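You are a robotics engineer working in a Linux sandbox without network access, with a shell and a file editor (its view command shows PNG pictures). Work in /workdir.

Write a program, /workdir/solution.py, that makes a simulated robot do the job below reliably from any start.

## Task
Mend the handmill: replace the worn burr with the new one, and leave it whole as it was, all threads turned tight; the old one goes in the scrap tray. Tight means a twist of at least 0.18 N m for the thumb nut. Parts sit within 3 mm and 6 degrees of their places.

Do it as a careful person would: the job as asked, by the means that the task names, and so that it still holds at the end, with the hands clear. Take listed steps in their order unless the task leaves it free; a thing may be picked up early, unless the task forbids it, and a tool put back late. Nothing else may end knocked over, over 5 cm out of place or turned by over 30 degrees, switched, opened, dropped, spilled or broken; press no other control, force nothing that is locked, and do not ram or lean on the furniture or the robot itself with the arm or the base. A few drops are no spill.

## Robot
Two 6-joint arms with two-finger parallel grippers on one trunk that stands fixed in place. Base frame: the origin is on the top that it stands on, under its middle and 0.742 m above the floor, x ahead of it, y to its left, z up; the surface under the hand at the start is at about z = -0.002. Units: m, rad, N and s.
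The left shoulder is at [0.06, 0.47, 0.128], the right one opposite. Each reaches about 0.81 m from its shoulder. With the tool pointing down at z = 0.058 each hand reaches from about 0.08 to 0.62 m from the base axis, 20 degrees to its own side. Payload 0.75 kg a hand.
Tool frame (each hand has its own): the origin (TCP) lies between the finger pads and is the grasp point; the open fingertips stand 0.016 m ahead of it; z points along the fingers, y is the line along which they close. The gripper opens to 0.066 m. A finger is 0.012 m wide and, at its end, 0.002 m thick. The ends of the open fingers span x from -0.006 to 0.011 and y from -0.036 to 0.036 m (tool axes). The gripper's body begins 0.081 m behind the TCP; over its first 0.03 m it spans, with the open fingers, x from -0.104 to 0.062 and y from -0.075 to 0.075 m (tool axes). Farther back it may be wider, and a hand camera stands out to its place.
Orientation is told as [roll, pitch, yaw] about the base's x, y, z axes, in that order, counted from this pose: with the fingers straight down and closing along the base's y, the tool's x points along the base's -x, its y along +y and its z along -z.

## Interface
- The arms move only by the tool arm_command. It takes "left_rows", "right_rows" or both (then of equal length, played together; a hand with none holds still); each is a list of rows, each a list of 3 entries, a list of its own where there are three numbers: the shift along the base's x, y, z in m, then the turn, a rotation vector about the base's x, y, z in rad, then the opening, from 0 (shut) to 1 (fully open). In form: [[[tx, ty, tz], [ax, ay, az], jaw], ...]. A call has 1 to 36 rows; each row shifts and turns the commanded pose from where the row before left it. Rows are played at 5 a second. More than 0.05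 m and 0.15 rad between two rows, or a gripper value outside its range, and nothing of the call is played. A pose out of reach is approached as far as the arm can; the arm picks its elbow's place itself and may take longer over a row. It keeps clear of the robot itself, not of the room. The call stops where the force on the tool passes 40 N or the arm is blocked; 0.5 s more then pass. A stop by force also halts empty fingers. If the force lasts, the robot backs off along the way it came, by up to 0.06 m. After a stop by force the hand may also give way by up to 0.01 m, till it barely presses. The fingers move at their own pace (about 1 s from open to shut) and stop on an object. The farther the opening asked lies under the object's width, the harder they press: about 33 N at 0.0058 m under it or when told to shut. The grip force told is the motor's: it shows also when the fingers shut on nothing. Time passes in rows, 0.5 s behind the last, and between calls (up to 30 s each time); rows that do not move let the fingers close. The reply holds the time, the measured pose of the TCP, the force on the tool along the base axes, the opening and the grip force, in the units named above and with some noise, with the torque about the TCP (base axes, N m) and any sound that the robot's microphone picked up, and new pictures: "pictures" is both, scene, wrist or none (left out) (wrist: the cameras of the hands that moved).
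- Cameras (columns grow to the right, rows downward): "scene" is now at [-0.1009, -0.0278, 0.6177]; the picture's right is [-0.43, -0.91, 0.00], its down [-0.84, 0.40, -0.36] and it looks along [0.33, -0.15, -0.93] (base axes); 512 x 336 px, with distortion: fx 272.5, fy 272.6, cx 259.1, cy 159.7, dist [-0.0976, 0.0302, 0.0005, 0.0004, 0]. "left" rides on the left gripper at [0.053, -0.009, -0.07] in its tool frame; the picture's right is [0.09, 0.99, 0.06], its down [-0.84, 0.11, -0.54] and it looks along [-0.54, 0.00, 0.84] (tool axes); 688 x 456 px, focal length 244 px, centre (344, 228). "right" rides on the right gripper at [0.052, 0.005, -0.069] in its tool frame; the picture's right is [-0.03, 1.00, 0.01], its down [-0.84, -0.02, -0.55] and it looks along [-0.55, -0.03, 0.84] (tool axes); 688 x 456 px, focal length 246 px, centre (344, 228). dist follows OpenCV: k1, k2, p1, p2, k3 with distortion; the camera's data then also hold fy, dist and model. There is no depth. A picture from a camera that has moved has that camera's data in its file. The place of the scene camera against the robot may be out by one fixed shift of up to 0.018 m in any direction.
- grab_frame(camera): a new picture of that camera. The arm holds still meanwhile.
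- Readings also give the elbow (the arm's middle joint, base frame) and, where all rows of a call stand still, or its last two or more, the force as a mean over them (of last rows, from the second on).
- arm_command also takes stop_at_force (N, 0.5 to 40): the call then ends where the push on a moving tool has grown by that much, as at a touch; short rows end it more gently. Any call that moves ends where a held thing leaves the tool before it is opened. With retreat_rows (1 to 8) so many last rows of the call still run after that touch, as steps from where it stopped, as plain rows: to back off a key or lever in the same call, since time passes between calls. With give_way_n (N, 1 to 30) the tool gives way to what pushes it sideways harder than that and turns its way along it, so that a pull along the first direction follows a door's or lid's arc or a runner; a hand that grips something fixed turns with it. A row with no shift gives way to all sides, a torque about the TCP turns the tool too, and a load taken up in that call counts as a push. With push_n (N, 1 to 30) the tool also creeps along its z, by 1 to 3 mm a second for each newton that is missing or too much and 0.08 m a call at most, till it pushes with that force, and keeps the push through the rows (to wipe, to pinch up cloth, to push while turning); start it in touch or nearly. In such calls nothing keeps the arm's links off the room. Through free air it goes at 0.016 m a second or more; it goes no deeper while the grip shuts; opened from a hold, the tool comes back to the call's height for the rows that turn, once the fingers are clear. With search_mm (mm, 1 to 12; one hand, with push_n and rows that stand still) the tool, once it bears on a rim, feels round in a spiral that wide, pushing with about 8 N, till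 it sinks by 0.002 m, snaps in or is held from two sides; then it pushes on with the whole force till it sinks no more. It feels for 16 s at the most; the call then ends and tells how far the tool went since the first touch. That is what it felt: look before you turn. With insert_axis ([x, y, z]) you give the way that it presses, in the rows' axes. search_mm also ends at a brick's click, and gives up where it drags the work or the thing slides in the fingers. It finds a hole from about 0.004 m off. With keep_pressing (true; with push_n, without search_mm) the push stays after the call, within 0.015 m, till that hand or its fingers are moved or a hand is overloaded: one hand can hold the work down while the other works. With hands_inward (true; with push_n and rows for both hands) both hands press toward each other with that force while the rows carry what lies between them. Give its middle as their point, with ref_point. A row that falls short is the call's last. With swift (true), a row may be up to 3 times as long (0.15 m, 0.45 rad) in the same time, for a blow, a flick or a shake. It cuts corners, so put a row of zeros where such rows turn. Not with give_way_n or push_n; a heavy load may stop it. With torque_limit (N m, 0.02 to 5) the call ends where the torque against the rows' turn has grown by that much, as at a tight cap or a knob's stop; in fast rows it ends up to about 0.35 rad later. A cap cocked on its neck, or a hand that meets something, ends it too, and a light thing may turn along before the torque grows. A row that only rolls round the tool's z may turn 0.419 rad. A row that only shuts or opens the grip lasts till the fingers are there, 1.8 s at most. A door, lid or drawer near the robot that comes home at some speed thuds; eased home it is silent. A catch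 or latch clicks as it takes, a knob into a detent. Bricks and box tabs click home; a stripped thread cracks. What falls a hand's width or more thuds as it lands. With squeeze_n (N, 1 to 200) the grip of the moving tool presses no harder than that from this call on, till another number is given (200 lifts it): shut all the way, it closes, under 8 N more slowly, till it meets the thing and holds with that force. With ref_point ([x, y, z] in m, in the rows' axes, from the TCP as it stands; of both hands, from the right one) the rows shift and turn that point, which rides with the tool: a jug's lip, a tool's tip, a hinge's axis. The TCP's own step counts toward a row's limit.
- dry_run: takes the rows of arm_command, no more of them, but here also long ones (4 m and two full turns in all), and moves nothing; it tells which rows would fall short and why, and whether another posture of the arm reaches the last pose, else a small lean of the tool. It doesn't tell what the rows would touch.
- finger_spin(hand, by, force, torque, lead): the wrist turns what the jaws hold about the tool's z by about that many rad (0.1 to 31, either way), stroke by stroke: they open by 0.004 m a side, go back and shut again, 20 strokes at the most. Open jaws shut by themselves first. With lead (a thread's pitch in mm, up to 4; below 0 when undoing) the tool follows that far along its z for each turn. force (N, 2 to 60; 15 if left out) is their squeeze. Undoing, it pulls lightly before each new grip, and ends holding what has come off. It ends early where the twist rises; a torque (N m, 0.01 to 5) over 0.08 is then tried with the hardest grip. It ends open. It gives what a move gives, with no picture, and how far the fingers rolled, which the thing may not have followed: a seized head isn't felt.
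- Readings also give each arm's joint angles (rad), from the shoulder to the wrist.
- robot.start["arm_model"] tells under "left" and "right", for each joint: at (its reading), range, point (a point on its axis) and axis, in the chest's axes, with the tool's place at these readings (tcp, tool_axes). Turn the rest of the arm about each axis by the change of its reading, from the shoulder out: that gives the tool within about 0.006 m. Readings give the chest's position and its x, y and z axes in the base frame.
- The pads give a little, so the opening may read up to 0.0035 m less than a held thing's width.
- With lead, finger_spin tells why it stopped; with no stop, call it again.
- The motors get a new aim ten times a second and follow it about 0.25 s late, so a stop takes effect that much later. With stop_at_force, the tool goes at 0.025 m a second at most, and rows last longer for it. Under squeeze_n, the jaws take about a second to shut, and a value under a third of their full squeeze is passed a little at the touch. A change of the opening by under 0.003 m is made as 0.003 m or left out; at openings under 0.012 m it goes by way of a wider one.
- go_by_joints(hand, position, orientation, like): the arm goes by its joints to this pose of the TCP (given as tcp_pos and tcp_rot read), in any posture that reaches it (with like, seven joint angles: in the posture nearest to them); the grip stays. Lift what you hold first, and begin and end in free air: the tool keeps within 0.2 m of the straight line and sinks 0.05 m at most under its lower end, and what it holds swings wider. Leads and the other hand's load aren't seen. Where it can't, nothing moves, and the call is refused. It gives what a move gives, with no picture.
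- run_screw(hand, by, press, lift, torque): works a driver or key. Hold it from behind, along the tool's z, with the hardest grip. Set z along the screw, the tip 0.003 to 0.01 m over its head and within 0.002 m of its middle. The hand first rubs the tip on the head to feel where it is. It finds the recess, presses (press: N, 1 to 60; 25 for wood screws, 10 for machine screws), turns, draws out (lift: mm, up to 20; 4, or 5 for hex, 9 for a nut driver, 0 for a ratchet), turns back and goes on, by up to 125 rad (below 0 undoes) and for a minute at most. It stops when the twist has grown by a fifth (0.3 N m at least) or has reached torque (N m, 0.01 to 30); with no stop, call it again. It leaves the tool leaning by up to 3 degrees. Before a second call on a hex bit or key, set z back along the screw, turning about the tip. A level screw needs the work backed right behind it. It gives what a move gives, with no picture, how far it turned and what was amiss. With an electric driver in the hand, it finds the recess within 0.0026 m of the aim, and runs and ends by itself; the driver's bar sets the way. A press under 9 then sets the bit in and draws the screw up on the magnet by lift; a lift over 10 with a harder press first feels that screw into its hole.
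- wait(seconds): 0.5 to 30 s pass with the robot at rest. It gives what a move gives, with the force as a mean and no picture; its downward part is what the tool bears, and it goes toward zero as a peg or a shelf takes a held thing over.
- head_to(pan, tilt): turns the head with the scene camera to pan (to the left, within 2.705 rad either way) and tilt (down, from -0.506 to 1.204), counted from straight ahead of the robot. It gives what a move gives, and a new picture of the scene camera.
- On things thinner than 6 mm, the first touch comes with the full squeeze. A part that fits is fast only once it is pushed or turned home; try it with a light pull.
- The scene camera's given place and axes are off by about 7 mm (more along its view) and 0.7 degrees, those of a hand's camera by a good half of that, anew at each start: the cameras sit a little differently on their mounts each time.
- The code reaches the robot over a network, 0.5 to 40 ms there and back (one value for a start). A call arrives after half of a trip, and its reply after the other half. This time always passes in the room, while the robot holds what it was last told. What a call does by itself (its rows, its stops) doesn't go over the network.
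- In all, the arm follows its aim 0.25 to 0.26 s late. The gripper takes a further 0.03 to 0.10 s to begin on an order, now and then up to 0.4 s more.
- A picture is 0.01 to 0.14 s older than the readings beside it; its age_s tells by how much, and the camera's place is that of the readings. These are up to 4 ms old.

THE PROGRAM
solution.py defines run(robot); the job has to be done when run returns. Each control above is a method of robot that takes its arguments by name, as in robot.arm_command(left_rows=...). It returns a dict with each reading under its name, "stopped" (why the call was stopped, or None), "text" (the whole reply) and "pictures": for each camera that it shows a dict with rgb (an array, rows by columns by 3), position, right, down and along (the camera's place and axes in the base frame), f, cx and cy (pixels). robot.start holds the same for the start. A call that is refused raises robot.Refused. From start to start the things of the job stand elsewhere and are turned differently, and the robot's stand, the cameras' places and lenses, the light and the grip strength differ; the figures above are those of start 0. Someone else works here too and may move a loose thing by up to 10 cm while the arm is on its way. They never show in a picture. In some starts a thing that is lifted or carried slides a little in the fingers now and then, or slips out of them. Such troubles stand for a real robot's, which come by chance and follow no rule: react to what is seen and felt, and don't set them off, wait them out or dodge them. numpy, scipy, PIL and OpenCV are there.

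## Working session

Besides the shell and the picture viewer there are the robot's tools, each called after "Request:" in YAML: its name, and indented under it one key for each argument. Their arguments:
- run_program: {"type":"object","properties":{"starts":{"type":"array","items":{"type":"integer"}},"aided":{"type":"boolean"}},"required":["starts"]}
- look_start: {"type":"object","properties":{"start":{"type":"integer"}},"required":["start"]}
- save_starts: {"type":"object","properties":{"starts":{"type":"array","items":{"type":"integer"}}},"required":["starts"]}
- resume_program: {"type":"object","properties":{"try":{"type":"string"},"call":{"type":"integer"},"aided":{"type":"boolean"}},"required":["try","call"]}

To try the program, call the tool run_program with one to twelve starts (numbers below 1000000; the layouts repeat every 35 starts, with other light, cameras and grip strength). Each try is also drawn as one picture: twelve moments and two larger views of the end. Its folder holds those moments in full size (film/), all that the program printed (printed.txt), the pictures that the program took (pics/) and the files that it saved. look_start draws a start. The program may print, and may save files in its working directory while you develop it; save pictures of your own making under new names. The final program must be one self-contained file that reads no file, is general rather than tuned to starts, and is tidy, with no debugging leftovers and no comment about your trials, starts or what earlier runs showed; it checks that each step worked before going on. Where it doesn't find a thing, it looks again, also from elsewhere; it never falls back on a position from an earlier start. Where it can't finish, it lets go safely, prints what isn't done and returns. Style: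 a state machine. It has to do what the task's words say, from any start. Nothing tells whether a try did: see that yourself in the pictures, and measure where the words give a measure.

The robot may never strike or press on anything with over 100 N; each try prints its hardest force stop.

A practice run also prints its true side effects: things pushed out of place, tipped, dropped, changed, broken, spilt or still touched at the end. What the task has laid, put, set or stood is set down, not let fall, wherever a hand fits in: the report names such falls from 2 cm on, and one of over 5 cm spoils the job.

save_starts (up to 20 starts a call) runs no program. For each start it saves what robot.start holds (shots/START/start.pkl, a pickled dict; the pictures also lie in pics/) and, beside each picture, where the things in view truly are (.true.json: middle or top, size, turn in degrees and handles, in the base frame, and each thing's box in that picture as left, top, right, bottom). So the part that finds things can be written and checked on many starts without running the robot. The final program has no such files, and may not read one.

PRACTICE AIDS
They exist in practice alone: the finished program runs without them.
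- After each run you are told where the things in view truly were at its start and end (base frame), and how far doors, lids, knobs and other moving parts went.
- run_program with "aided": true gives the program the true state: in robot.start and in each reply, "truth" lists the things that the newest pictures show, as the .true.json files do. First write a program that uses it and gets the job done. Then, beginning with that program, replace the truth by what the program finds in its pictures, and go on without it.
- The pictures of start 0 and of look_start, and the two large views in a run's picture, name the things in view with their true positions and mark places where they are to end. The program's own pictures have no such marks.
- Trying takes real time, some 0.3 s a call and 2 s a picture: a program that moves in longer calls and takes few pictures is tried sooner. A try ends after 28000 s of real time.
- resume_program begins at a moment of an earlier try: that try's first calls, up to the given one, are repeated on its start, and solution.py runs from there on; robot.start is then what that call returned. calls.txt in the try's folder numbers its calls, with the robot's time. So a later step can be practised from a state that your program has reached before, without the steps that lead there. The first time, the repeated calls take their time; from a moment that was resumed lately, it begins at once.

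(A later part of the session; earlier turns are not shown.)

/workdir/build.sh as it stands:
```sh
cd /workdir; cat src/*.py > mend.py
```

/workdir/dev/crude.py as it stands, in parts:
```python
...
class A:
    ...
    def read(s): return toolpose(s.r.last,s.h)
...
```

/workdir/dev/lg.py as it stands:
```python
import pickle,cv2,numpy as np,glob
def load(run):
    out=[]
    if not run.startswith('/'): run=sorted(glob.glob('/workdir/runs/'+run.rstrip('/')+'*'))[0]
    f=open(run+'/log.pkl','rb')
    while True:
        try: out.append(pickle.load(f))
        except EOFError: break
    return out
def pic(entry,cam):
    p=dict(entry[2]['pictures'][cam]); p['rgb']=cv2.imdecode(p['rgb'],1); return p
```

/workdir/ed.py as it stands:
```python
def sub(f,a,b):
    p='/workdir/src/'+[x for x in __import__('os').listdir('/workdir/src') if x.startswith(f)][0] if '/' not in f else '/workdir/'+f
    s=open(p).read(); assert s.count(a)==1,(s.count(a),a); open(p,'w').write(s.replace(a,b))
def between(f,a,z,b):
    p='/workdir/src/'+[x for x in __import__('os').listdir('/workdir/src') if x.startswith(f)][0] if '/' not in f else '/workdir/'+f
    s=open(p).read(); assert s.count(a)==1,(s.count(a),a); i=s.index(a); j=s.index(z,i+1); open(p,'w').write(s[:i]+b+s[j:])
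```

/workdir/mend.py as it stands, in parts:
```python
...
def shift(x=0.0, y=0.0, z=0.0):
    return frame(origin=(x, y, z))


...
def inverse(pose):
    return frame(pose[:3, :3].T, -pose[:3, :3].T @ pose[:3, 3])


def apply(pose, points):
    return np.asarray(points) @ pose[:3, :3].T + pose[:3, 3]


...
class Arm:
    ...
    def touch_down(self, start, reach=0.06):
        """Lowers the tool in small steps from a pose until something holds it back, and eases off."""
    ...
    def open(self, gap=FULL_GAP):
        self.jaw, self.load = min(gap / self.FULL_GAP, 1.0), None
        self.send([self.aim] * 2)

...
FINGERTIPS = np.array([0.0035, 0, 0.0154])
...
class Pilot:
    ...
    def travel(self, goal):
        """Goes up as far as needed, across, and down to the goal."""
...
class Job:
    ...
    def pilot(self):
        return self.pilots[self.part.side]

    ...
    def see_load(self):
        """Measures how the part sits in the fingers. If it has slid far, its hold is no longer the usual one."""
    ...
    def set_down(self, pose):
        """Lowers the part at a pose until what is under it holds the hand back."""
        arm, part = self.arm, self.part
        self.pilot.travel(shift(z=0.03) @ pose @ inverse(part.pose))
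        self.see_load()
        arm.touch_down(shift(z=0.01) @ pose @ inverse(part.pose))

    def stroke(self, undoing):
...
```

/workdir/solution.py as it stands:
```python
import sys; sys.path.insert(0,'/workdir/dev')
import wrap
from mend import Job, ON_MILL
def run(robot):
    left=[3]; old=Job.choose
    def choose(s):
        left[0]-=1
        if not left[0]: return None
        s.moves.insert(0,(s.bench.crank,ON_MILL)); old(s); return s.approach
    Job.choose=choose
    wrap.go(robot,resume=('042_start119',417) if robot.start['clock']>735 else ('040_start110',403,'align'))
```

```bash
cd /workdir && python3 - <<'E'
import sys
sys.path.insert(0,'/workdir')
from ed import *
sub('f','''        """Lowers the part at a pose until what is under it holds the hand back."""
        arm, part = self.arm, self.part
        self.pilot.travel(shift(z=0.03) @ pose @ inverse(part.pose))
        self.see_load()
        arm.touch_down(shift(z=0.01) @ pose @ inverse(part.pose))
''','''        """Lowers the part at a pose until what is under it, or under the fingertips, holds the hand back."""
        def over(rise):
            tool = pose @ inverse(self.part.pose)
            return shift(z=rise + max(self.bench.level - apply(tool, FINGERTIPS)[2], 0)) @ tool

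        self.pilot.travel(over(0.03))
        self.see_load()
        self.arm.touch_down(over(0.01))
''')
E
sh build.sh; awk 'length>120' mend.py; python3 -c "import ast;ast.parse(open('mend.py').read())"; cp mend.py solution.py; cp mend.py /tmp/mend_056.py; sed -n 1,60p solution.py
```

```text
"""Mends the handmill: takes it apart, swaps the worn burr for the new one and rebuilds it.

Things are found by fitting their outlines to the pictures. The mill is screwed down, so it
also serves as the reference against which the arms' readings are corrected.
"""
from collections import namedtuple
from contextlib import suppress
from dataclasses import dataclass, field, replace
from functools import cached_property
from itertools import islice, product

import cv2
import numpy as np
from scipy.spatial.transform import Rotation

MM = 0.001
DOWN = np.diag([-1.0, 1.0, -1.0])
norm = np.linalg.norm


# ---------------------------------------------------------------------------- poses

def frame(axes=np.eye(3), origin=(0, 0, 0)):
    pose = np.eye(4)
    pose[:3, :3], pose[:3, 3] = axes, origin
    return pose


def shift(x=0.0, y=0.0, z=0.0):
    return frame(origin=(x, y, z))


def turn(x=0.0, y=0.0, z=0.0):
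    return frame(cv2.Rodrigues(np.array([x, y, z], float))[0])


def inverse(pose):
    return frame(pose[:3, :3].T, -pose[:3, :3].T @ pose[:3, 3])


def apply(pose, points):
    return np.asarray(points) @ pose[:3, :3].T + pose[:3, 3]


def squared_up(columns):
    u, _, v = np.linalg.svd(np.transpose(columns))
    return u @ v


def offset(pose, start):
    """Turn and shift, along the outer axes, that lead from start to pose."""
    spin = Rotation.from_matrix(pose[:3, :3] @ start[:3, :3].T).as_rotvec()
    return np.r_[spin, pose[:3, 3] - start[:3, 3]]


def moved(start, step):
    return frame(turn(*step[:3])[:3, :3] @ start[:3, :3], start[:3, 3] + step[3:])


def heading(pose):
```

Request:
run_program:
  starts: [734,735,736,737,738,739,740,741,742,743,744,745]

```text
start 734: the program ran to its end; ended at 965 s after 531 calls; force stops 0; side effects: none; picture: runs/056_start734/film.png
truly, at the start (base frame, m): new burr middle [0.263, -0.246, 0.005], turned 168.0 degrees; runner with its shaft middle [0.172, 0.05, 0.138], turned -91.0 degrees; brass hopper middle [0.172, 0.05, 0.117], turned -91.0 degrees; crank middle [0.171, 0.007, 0.193], turned -91.0 degrees; thumb nut middle [0.172, 0.05, 0.193], turned 89.0 degrees; scrap tray top [0.138, -0.307, 0.002], turned -108.0 degrees; leaflet middle [0.389, 0.265, 0.122], turned -73.0 degrees; sealed herb jar middle [0.48, -0.346, 0.073], turned -32.0 degrees; sealed herb jar middle [0.533, -0.173, 0.073], turned -116.0 degrees; scrap tray middle [0.138, -0.307, 0.008], turned -108.0 degrees; sealed herb jar middle [0.497, -0.489, 0.073], turned -62.0 degrees
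truly, at the end (base frame, m): runner with its shaft middle [0.172, 0.051, 0.138], turned -89.0 degrees; brass hopper middle [0.171, 0.049, 0.117], turned -92.0 degrees; crank middle [0.173, 0.008, 0.194], turned -90.0 degrees; thumb nut middle [0.172, 0.05, 0.192], turned 165.0 degrees; worn burr middle [0.139, -0.302, 0.008], turned 0.0 degrees; scrap tray top [0.138, -0.307, 0.002], turned -108.0 degrees; leaflet middle [0.389, 0.265, 0.122], turned -73.0 degrees; scrap tray middle [0.138, -0.307, 0.008], turned -108.0 degrees; sealed herb jar middle [0.48, -0.346, 0.073], turned -32.0 degrees; sealed herb jar middle [0.497, -0.489, 0.073], turned -62.0 degrees
Trouble: the runner is not where it was.
The thumb nut took a twist of 0.42 N m.
The handmill is mended.

start 735: the program ran to its end; ended at 959 s after 531 calls; force stops 0; side effects: none; picture: runs/056_start735/film.png
truly, at the start (base frame, m): new burr middle [0.119, -0.178, 0.005], turned -20.0 degrees; runner with its shaft middle [0.205, 0.031, 0.129], turned -94.0 degrees; brass hopper middle [0.205, 0.031, 0.11], turned -94.0 degrees; crank middle [0.203, -0.01, 0.18], turned -94.0 degrees; thumb nut middle [0.205, 0.031, 0.181], turned -42.0 degrees; scrap tray top [0.039, -0.295, 0.002], turned -98.0 degrees; leaflet middle [0.471, 0.281, 0.127], turned -105.0 degrees; sealed herb jar middle [0.525, -0.231, 0.072], turned -132.0 degrees; sealed herb jar middle [0.537, -0.362, 0.072], turned -65.0 degrees; scrap tray middle [0.039, -0.295, 0.009], turned -98.0 degrees
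truly, at the end (base frame, m): runner with its shaft middle [0.206, 0.032, 0.129], turned -93.0 degrees; brass hopper middle [0.205, 0.032, 0.11], turned -95.0 degrees; crank middle [0.203, -0.008, 0.182], turned -95.0 degrees; thumb nut middle [0.205, 0.031, 0.18], turned -48.0 degrees; worn burr middle [0.041, -0.292, 0.008], turned -165.0 degrees; scrap tray top [0.039, -0.295, 0.002], turned -98.0 degrees; leaflet middle [0.471, 0.281, 0.127], turned -105.0 degrees; scrap tray middle [0.039, -0.295, 0.009], turned -98.0 degrees; sealed herb jar middle [0.537, -0.362, 0.072], turned -65.0 degrees; sealed herb jar middle [0.525, -0.231, 0.072], turned -132.0 degrees; sealed herb jar middle [0.536, -0.525, 0.072], turned -113.0 degrees
The thumb nut took a twist of 0.33 N m.
The handmill is mended.

start 736: the program ran to its end; ended at 1006 s after 573 calls; force stops 0; side effects: none; picture: runs/056_start736/film.png
truly, at the start (base frame, m): new burr middle [0.355, -0.324, 0.004], turned -52.0 degrees; runner with its shaft middle [0.149, 0.002, 0.125], turned -83.0 degrees; brass hopper middle [0.149, 0.002, 0.106], turned -83.0 degrees; crank middle [0.154, -0.036, 0.176], turned -83.0 degrees; thumb nut middle [0.149, 0.002, 0.174], turned -83.0 degrees; scrap tray top [0.248, -0.15, 0.001], turned 95.0 degrees; leaflet middle [0.347, 0.38, 0.124], turned -72.0 degrees; sealed herb jar middle [0.511, -0.353, 0.07], turned -41.0 degrees; scrap tray middle [0.248, -0.15, 0.008], turned 95.0 degrees; sealed herb jar middle [0.544, -0.169, 0.07], turned -96.0 degrees; sealed herb jar middle [0.562, -0.497, 0.07], turned -56.0 degrees
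truly, at the end (base frame, m): runner with its shaft middle [0.149, 0.002, 0.125], turned -82.0 degrees; brass hopper middle [0.148, 0.001, 0.106], turned -84.0 degrees; crank middle [0.154, -0.037, 0.176], turned -84.0 degrees; thumb nut middle [0.149, 0.002, 0.174], turned -44.0 degrees; worn burr middle [0.246, -0.153, 0.007], turned -75.0 degrees; scrap tray top [0.248, -0.15, 0.001], turned 95.0 degrees; leaflet middle [0.347, 0.38, 0.124], turned -72.0 degrees; sealed herb jar middle [0.511, -0.353, 0.07], turned -41.0 degrees; scrap tray middle [0.248, -0.15, 0.008], turned 95.0 degrees
The thumb nut took a twist of 0.32 N m.
The handmill is mended.

start 737: the program ran to its end; ended at 1003 s after 571 calls; force stops 0; side effects: none; picture: runs/056_start737/film.png
truly, at the start (base frame, m): new burr middle [0.135, -0.15, 0.003], turned -140.0 degrees; runner with its shaft middle [0.122, 0.082, 0.124], turned -91.0 degrees; brass hopper middle [0.122, 0.082, 0.105], turned -91.0 degrees; crank middle [0.121, 0.042, 0.174], turned -91.0 degrees; thumb nut middle [0.122, 0.082, 0.174], turned 164.0 degrees; scrap tray top [0.01, -0.249, 0.001], turned -86.0 degrees; leaflet middle [0.419, 0.331, 0.136], turned -102.0 degrees; sealed herb jar middle [0.473, -0.173, 0.069], turned -133.0 degrees; sealed herb jar middle [0.493, -0.297, 0.069], turned -86.0 degrees; sealed herb jar middle [0.467, -0.439, 0.069], turned -101.0 degrees; scrap tray middle [0.01, -0.249, 0.007], turned -86.0 degrees
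truly, at the end (base frame, m): runner with its shaft middle [0.122, 0.082, 0.124], turned -90.0 degrees; brass hopper middle [0.121, 0.081, 0.105], turned -91.0 degrees; crank middle [0.122, 0.044, 0.175], turned -91.0 degrees; thumb nut middle [0.122, 0.082, 0.173], turned 73.0 degrees; worn burr middle [0.009, -0.252, 0.007], turned 149.0 degrees; scrap tray top [0.01, -0.249, 0.001], turned -85.0 degrees; leaflet middle [0.419, 0.331, 0.136], turned -102.0 degrees; sealed herb jar middle [0.467, -0.439, 0.069], turned -101.0 degrees; sealed herb jar middle [0.493, -0.297, 0.069], turned -86.0 degrees; scrap tray middle [0.01, -0.249, 0.007], turned -85.0 degrees; sealed herb jar middle [0.473, -0.173, 0.069], turned -133.0 degrees
Trouble: the hopper slipped out of the fingers.
The thumb nut took a twist of 0.37 N m.
The handmill is mended.

start 738: the program ran to its end; ended at 957 s after 532 calls; force stops 0; side effects: none; picture: runs/056_start738/film.png
truly, at the start (base frame, m): new burr middle [0.22, -0.175, 0.005], turned 123.0 degrees; runner with its shaft middle [0.172, 0.054, 0.125], turned -85.0 degrees; brass hopper middle [0.172, 0.054, 0.106], turned -85.0 degrees; crank middle [0.175, 0.016, 0.176], turned -85.0 degrees; thumb nut middle [0.172, 0.054, 0.174], turned -85.0 degrees; scrap tray top [0.063, -0.291, 0.002], turned -95.0 degrees; leaflet middle [0.351, 0.312, 0.14], turned -81.0 degrees; scrap tray middle [0.063, -0.291, 0.009], turned -95.0 degrees; sealed herb jar middle [0.581, -0.284, 0.073], turned -80.0 degrees; sealed herb jar middle [0.581, -0.134, 0.073], turned -47.0 degrees; sealed herb jar middle [0.577, -0.408, 0.073], turned -34.0 degrees
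truly, at the end (base frame, m): runner with its shaft middle [0.172, 0.054, 0.125], turned -84.0 degrees; brass hopper middle [0.172, 0.054, 0.106], turned -82.0 degrees; crank middle [0.174, 0.015, 0.176], turned -87.0 degrees; thumb nut middle [0.172, 0.054, 0.174], turned -79.0 degrees; worn burr middle [0.063, -0.292, 0.008], turned -179.0 degrees; scrap tray top [0.063, -0.291, 0.002], turned -95.0 degrees; leaflet middle [0.351, 0.312, 0.14], turned -81.0 degrees; scrap tray middle [0.063, -0.291, 0.009], turned -95.0 degrees
Trouble: the hopper slipped out of the fingers.
The thumb nut took a twist of 0.32 N m.
The handmill is mended.

start 739: the program ran to its end; ended at 1201 s after 678 calls; force stops 0; side effects: none; picture: runs/056_start739/film.png
truly, at the start (base frame, m): new burr middle [0.236, -0.143, 0.003], turned -72.0 degrees; runner with its shaft middle [0.15, -0.031, 0.132], turned -96.0 degrees; brass hopper middle [0.15, -0.031, 0.112], turned -96.0 degrees; crank middle [0.146, -0.073, 0.184], turned -96.0 degrees; thumb nut middle [0.15, -0.031, 0.185], turned -26.0 degrees; scrap tray top [0.243, -0.382, 0.001], turned 81.0 degrees; leaflet middle [0.426, 0.259, 0.124], turned -94.0 degrees; sealed herb jar middle [0.463, -0.329, 0.074], turned -103.0 degrees; scrap tray middle [0.243, -0.382, 0.008], turned 81.0 degrees; sealed herb jar middle [0.466, -0.458, 0.074], turned -111.0 degrees; sealed herb jar middle [0.437, -0.583, 0.074], turned -81.0 degrees
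truly, at the end (base frame, m): runner with its shaft middle [0.151, -0.03, 0.132], turned 175.0 degrees; brass hopper middle [0.15, -0.032, 0.112], turned -98.0 degrees; crank middle [0.147, -0.071, 0.186], turned -96.0 degrees; thumb nut middle [0.15, -0.031, 0.184], turned -63.0 degrees; worn burr middle [0.239, -0.383, 0.007], turned -134.0 degrees; scrap tray top [0.243, -0.382, 0.001], turned 81.0 degrees; scrap tray middle [0.243, -0.382, 0.008], turned 81.0 degrees; leaflet middle [0.426, 0.259, 0.124], turned -94.0 degrees; sealed herb jar middle [0.463, -0.329, 0.074], turned -103.0 degrees; sealed herb jar middle [0.466, -0.458, 0.074], turned -111.0 degrees; sealed herb jar middle [0.437, -0.583, 0.074], turned -81.0 degrees
Trouble: the runner slipped out of the fingers.
Trouble: the crank is not on its seat.
The thumb nut took a twist of 0.33 N m.
The handmill is mended.

start 740: the program ran to its end; ended at 957 s after 525 calls; force stops 0; side effects: none; picture: runs/056_start740/film.png
truly, at the start (base frame, m): new burr middle [0.148, -0.167, 0.005], turned 56.0 degrees; runner with its shaft middle [0.2, 0.046, 0.127], turned -94.0 degrees; brass hopper middle [0.2, 0.046, 0.108], turned -94.0 degrees; crank middle [0.197, 0.007, 0.179], turned -94.0 degrees; thumb nut middle [0.2, 0.046, 0.176], turned -94.0 degrees; scrap tray top [0.076, -0.285, 0.003], turned -89.0 degrees; sealed herb jar middle [0.527, -0.231, 0.07], turned -117.0 degrees; leaflet middle [0.469, 0.243, 0.14], turned -77.0 degrees; sealed herb jar middle [0.51, -0.351, 0.07], turned -49.0 degrees; scrap tray middle [0.076, -0.285, 0.01], turned -89.0 degrees; sealed herb jar middle [0.508, -0.472, 0.07], turned -106.0 degrees
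truly, at the end (base frame, m): runner with its shaft middle [0.2, 0.046, 0.127], turned -92.0 degrees; brass hopper middle [0.2, 0.044, 0.108], turned -95.0 degrees; crank middle [0.197, 0.008, 0.178], turned -93.0 degrees; thumb nut middle [0.2, 0.046, 0.176], turned 80.0 degrees; worn burr middle [0.08, -0.289, 0.009], turned 61.0 degrees; scrap tray top [0.076, -0.285, 0.003], turned -89.0 degrees; leaflet middle [0.469, 0.243, 0.14], turned -77.0 degrees; scrap tray middle [0.076, -0.285, 0.01], turned -89.0 degrees; sealed herb jar middle [0.51, -0.351, 0.07], turned -49.0 degrees; sealed herb jar middle [0.508, -0.472, 0.07], turned -106.0 degrees; sealed herb jar middle [0.527, -0.231, 0.07], turned -117.0 degrees
The thumb nut took a twist of 0.32 N m.
The handmill is mended.

start 741: the program ran to its end; ended at 986 s after 527 calls; force stops 0; side effects: none; picture: runs/056_start741/film.png
truly, at the start (base frame, m): new burr middle [0.164, -0.35, -0.001], turned 33.0 degrees; runner with its shaft middle [0.138, 0.082, 0.123], turned -86.0 degrees; brass hopper middle [0.138, 0.082, 0.104], turned -86.0 degrees; crank middle [0.141, 0.041, 0.173], turned -86.0 degrees; thumb nut middle [0.138, 0.082, 0.175], turned 106.0 degrees; scrap tray top [0.226, -0.162, -0.004], turned 126.0 degrees; scrap tray middle [0.226, -0.162, 0.003], turned 126.0 degrees; sealed herb jar middle [0.521, -0.115, 0.068], turned -54.0 degrees; sealed herb jar middle [0.51, -0.259, 0.068], turned -79.0 degrees; leaflet middle [0.337, 0.392, 0.128], turned -90.0 degrees
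truly, at the end (base frame, m): runner with its shaft middle [0.138, 0.081, 0.123], turned -84.0 degrees; brass hopper middle [0.139, 0.082, 0.104], turned -86.0 degrees; crank middle [0.141, 0.042, 0.175], turned -86.0 degrees; thumb nut middle [0.138, 0.082, 0.173], turned -37.0 degrees; worn burr middle [0.227, -0.164, 0.003], turned 30.0 degrees; scrap tray top [0.226, -0.162, -0.004], turned 126.0 degrees; leaflet middle [0.337, 0.392, 0.128], turned -90.0 degrees; scrap tray middle [0.226, -0.162, 0.003], turned 126.0 degrees; sealed herb jar middle [0.532, -0.391, 0.068], turned -70.0 degrees; sealed herb jar middle [0.51, -0.259, 0.068], turned -79.0 degrees
Trouble: the hopper is not where it was.
The thumb nut took a twist of 0.33 N m.
The handmill is mended.

start 742: the program ran to its end; ended at 919 s after 509 calls; force stops 0; side effects: none; picture: runs/056_start742/film.png
truly, at the start (base frame, m): new burr middle [0.176, -0.15, -0.002], turned 157.0 degrees; runner with its shaft middle [0.199, 0.04, 0.122], turned -95.0 degrees; brass hopper middle [0.199, 0.04, 0.102], turned -95.0 degrees; crank middle [0.196, -0.001, 0.172], turned -95.0 degrees; thumb nut middle [0.199, 0.04, 0.173], turned -23.0 degrees; scrap tray top [0.122, -0.304, -0.004], turned 169.0 degrees; leaflet middle [0.462, 0.359, 0.13], turned -105.0 degrees; sealed herb jar middle [0.519, -0.224, 0.063], turned -68.0 degrees; scrap tray middle [0.122, -0.304, 0.003], turned 169.0 degrees; sealed herb jar middle [0.545, -0.363, 0.063], turned -90.0 degrees
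truly, at the end (base frame, m): runner with its shaft middle [0.199, 0.04, 0.122], turned -93.0 degrees; brass hopper middle [0.201, 0.039, 0.102], turned -96.0 degrees; crank middle [0.196, 0.001, 0.174], turned -94.0 degrees; thumb nut middle [0.199, 0.04, 0.172], turned -97.0 degrees; worn burr middle [0.122, -0.303, 0.002], turned 16.0 degrees; scrap tray top [0.122, -0.302, -0.004], turned 170.0 degrees; leaflet middle [0.462, 0.359, 0.13], turned -105.0 degrees; scrap tray middle [0.122, -0.302, 0.003], turned 170.0 degrees; sealed herb jar middle [0.545, -0.363, 0.063], turned -90.0 degrees
The thumb nut took a twist of 0.32 N m.
The handmill is mended.

start 743: the program ran to its end; ended at 956 s after 562 calls; force stops 0; side effects: none; picture: runs/056_start743/film.png
truly, at the start (base frame, m): new burr middle [0.268, -0.23, 0.0], turned 1.0 degrees; runner with its shaft middle [0.159, 0.011, 0.129], turned -86.0 degrees; brass hopper middle [0.159, 0.011, 0.109], turned -86.0 degrees; crank middle [0.161, -0.03, 0.184], turned -86.0 degrees; thumb nut middle [0.159, 0.011, 0.181], turned -86.0 degrees; scrap tray top [0.098, -0.28, -0.002], turned -19.0 degrees; leaflet middle [0.362, 0.355, 0.133], turned -72.0 degrees; sealed herb jar middle [0.563, -0.332, 0.067], turned -81.0 degrees; sealed herb jar middle [0.516, -0.177, 0.067], turned -77.0 degrees; sealed herb jar middle [0.566, -0.471, 0.067], turned -100.0 degrees; scrap tray middle [0.098, -0.28, 0.005], turned -19.0 degrees
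truly, at the end (base frame, m): runner with its shaft middle [0.159, 0.011, 0.129], turned -85.0 degrees; brass hopper middle [0.159, 0.009, 0.109], turned -87.0 degrees; crank middle [0.161, -0.03, 0.183], turned -87.0 degrees; thumb nut middle [0.159, 0.011, 0.181], turned 77.0 degrees; worn burr middle [0.098, -0.279, 0.004], turned 47.0 degrees; scrap tray top [0.098, -0.28, -0.002], turned -19.0 degrees; leaflet middle [0.362, 0.355, 0.133], turned -72.0 degrees; scrap tray middle [0.098, -0.28, 0.005], turned -19.0 degrees
Trouble: the crank does not sit on the shaft.
The thumb nut took a twist of 0.32 N m.
The handmill is mended.

start 744: the program ran to its end; ended at 981 s after 531 calls; force stops 0; side effects: none; picture: runs/056_start744/film.png
truly, at the start (base frame, m): new burr middle [0.041, -0.261, 0.003], turned 120.0 degrees; runner with its shaft middle [0.187, 0.062, 0.125], turned -87.0 degrees; brass hopper middle [0.187, 0.062, 0.106], turned -87.0 degrees; crank middle [0.189, 0.022, 0.176], turned -87.0 degrees; thumb nut middle [0.187, 0.062, 0.176], turned -128.0 degrees; scrap tray top [0.205, -0.163, 0.0], turned 175.0 degrees; scrap tray middle [0.205, -0.163, 0.007], turned 175.0 degrees; leaflet middle [0.482, 0.288, 0.121], turned -91.0 degrees; sealed herb jar middle [0.545, -0.15, 0.069], turned -97.0 degrees; sealed herb jar middle [0.547, -0.288, 0.069], turned -78.0 degrees
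truly, at the end (base frame, m): runner with its shaft middle [0.188, 0.063, 0.125], turned -86.0 degrees; brass hopper middle [0.186, 0.061, 0.106], turned -87.0 degrees; crank middle [0.19, 0.024, 0.177], turned -87.0 degrees; thumb nut middle [0.187, 0.062, 0.175], turned -180.0 degrees; worn burr middle [0.205, -0.163, 0.007], turned 118.0 degrees; scrap tray top [0.205, -0.163, 0.0], turned 175.0 degrees; leaflet middle [0.482, 0.288, 0.121], turned -91.0 degrees; scrap tray middle [0.205, -0.163, 0.007], turned 175.0 degrees; sealed herb jar middle [0.548, -0.447, 0.069], turned -18.0 degrees
Trouble: the runner slipped out of the fingers.
Trouble: the hopper slipped out of the fingers.
The thumb nut took a twist of 0.34 N m.
The handmill is mended.

start 745: the program ran to its end; ended at 1003 s after 537 calls; force stops 0; side effects: none; picture: runs/056_start745/film.png
truly, at the start (base frame, m): new burr middle [0.129, -0.173, -0.002], turned 94.0 degrees; runner with its shaft middle [0.195, 0.096, 0.126], turned -85.0 degrees; brass hopper middle [0.195, 0.096, 0.106], turned -85.0 degrees; crank middle [0.198, 0.056, 0.18], turned -85.0 degrees; thumb nut middle [0.195, 0.096, 0.178], turned -85.0 degrees; scrap tray top [0.328, -0.102, -0.005], turned -121.0 degrees; sealed herb jar middle [0.575, -0.388, 0.061], turned -71.0 degrees; leaflet middle [0.401, 0.392, 0.116], turned -81.0 degrees; scrap tray middle [0.328, -0.102, 0.002], turned -121.0 degrees; sealed herb jar middle [0.563, -0.246, 0.061], turned -49.0 degrees
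truly, at the end (base frame, m): runner with its shaft middle [0.195, 0.096, 0.126], turned -83.0 degrees; brass hopper middle [0.195, 0.096, 0.106], turned -85.0 degrees; crank middle [0.199, 0.056, 0.18], turned -84.0 degrees; thumb nut middle [0.195, 0.096, 0.178], turned -2.0 degrees; worn burr middle [0.334, -0.097, 0.002], turned 1.0 degrees; scrap tray top [0.328, -0.102, -0.005], turned -121.0 degrees; leaflet middle [0.401, 0.392, 0.116], turned -81.0 degrees
Trouble: the hopper is not where it was.
The thumb nut took a twist of 0.32 N m.
The handmill is mended.
```

View /workdir/runs/056_start739/film.png

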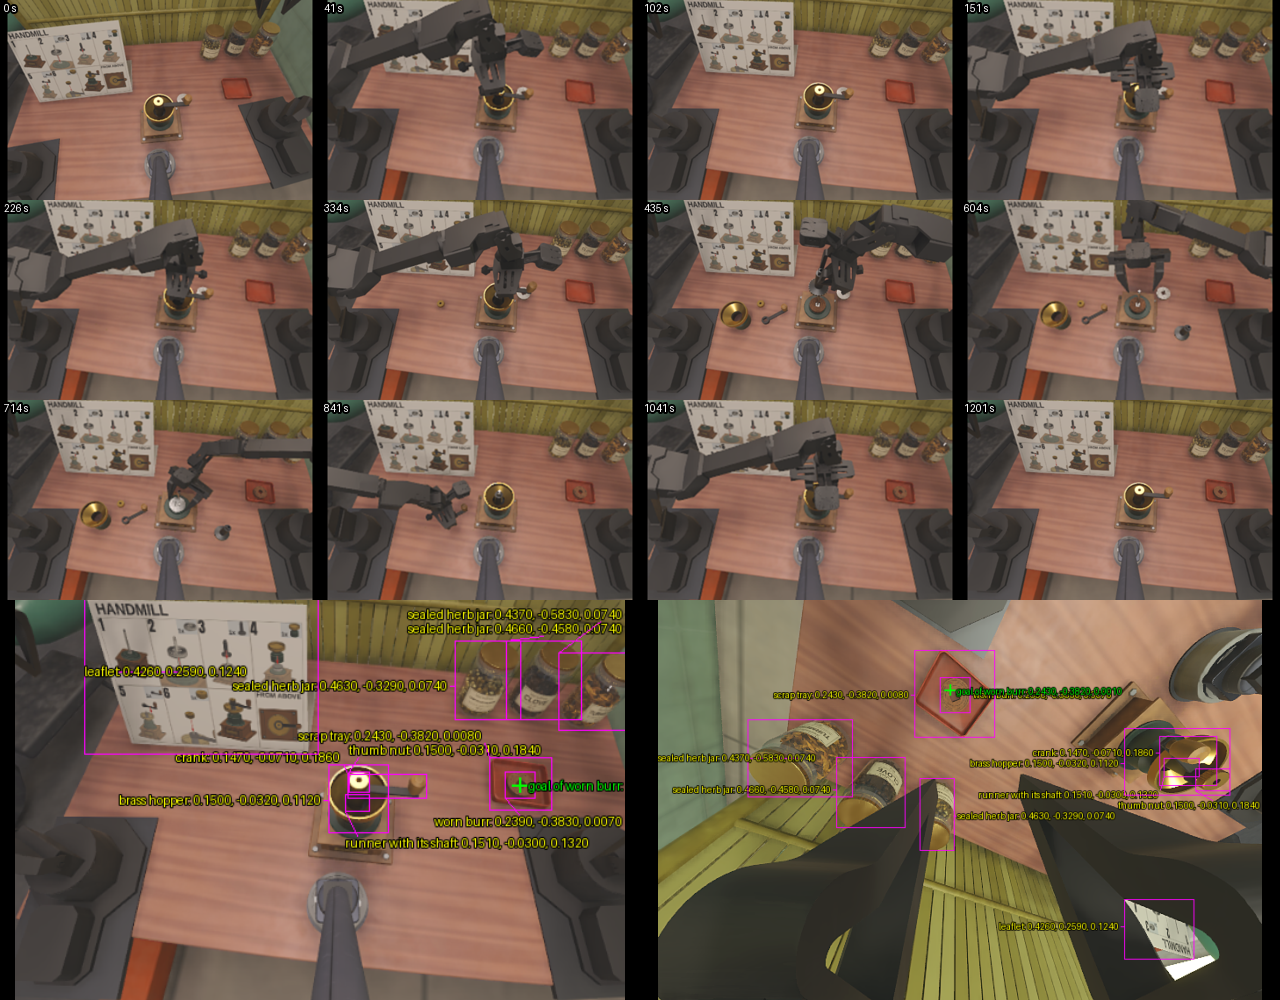

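```bash
cd /workdir && ls runs/056_start739 runs/056_start739/film; cat t.sh; cat /tmp/k3.py | head -40
```

```text
runs/056_start739:
calls.txt
film
film.png
pics
printed.txt
solution.py

runs/056_start739/film:
00_0s.png
01_41s.png
02_102s.png
03_151s.png
04_226s.png
05_334s.png
06_435s.png
07_604s.png
08_714s.png
09_841s.png
10_1041s.png
11_1201s.png
#!/bin/sh
# t.sh run from to : compact trace
awk -v a=$2 -v b=$3 '$1>=a && $1<=b' $(ls -d runs/$1* | head -1)/trace.txt | sed -E 's/ +/ /g; s/\[ /[/g; s/ \]/]/g; s/ took \[[^]]*\]//; s/ cpu.*//; s/ yaw -?[0-9.]+ \[.*//; s/(on the mill|in a hand|on the table|in the scrap tray) //' | cut -c1-150
import sys,re; sys.path.insert(0,'/workdir/dev')
from lg import *
for r in sorted(glob.glob('/workdir/runs/04[025]_*')):
    L=load(r); st=None; U=[];S=[]; prev=''
    for l in open(r+'/trace.txt'):
        w=l.split()
        if w[1].isupper(): st=w[1]
        if w[1]=='push' and prev=='screw' and st in('UNSCREW','START_THREAD'):
            n=int(w[0]); a,b=L[n-1][2],L[n][2]; cmd=sum(row[0][2] for row in L[n][1]['left_rows'])
            (U if st=='UNSCREW' else S).append(f"{(b['left_tcp_pos'][2]-a['left_tcp_pos'][2])*1e3:.1f}/{b['left_ft_force'][2]:.0f}")
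        prev=w[1]
    print(r[-3:],*U,'|',*S)
```

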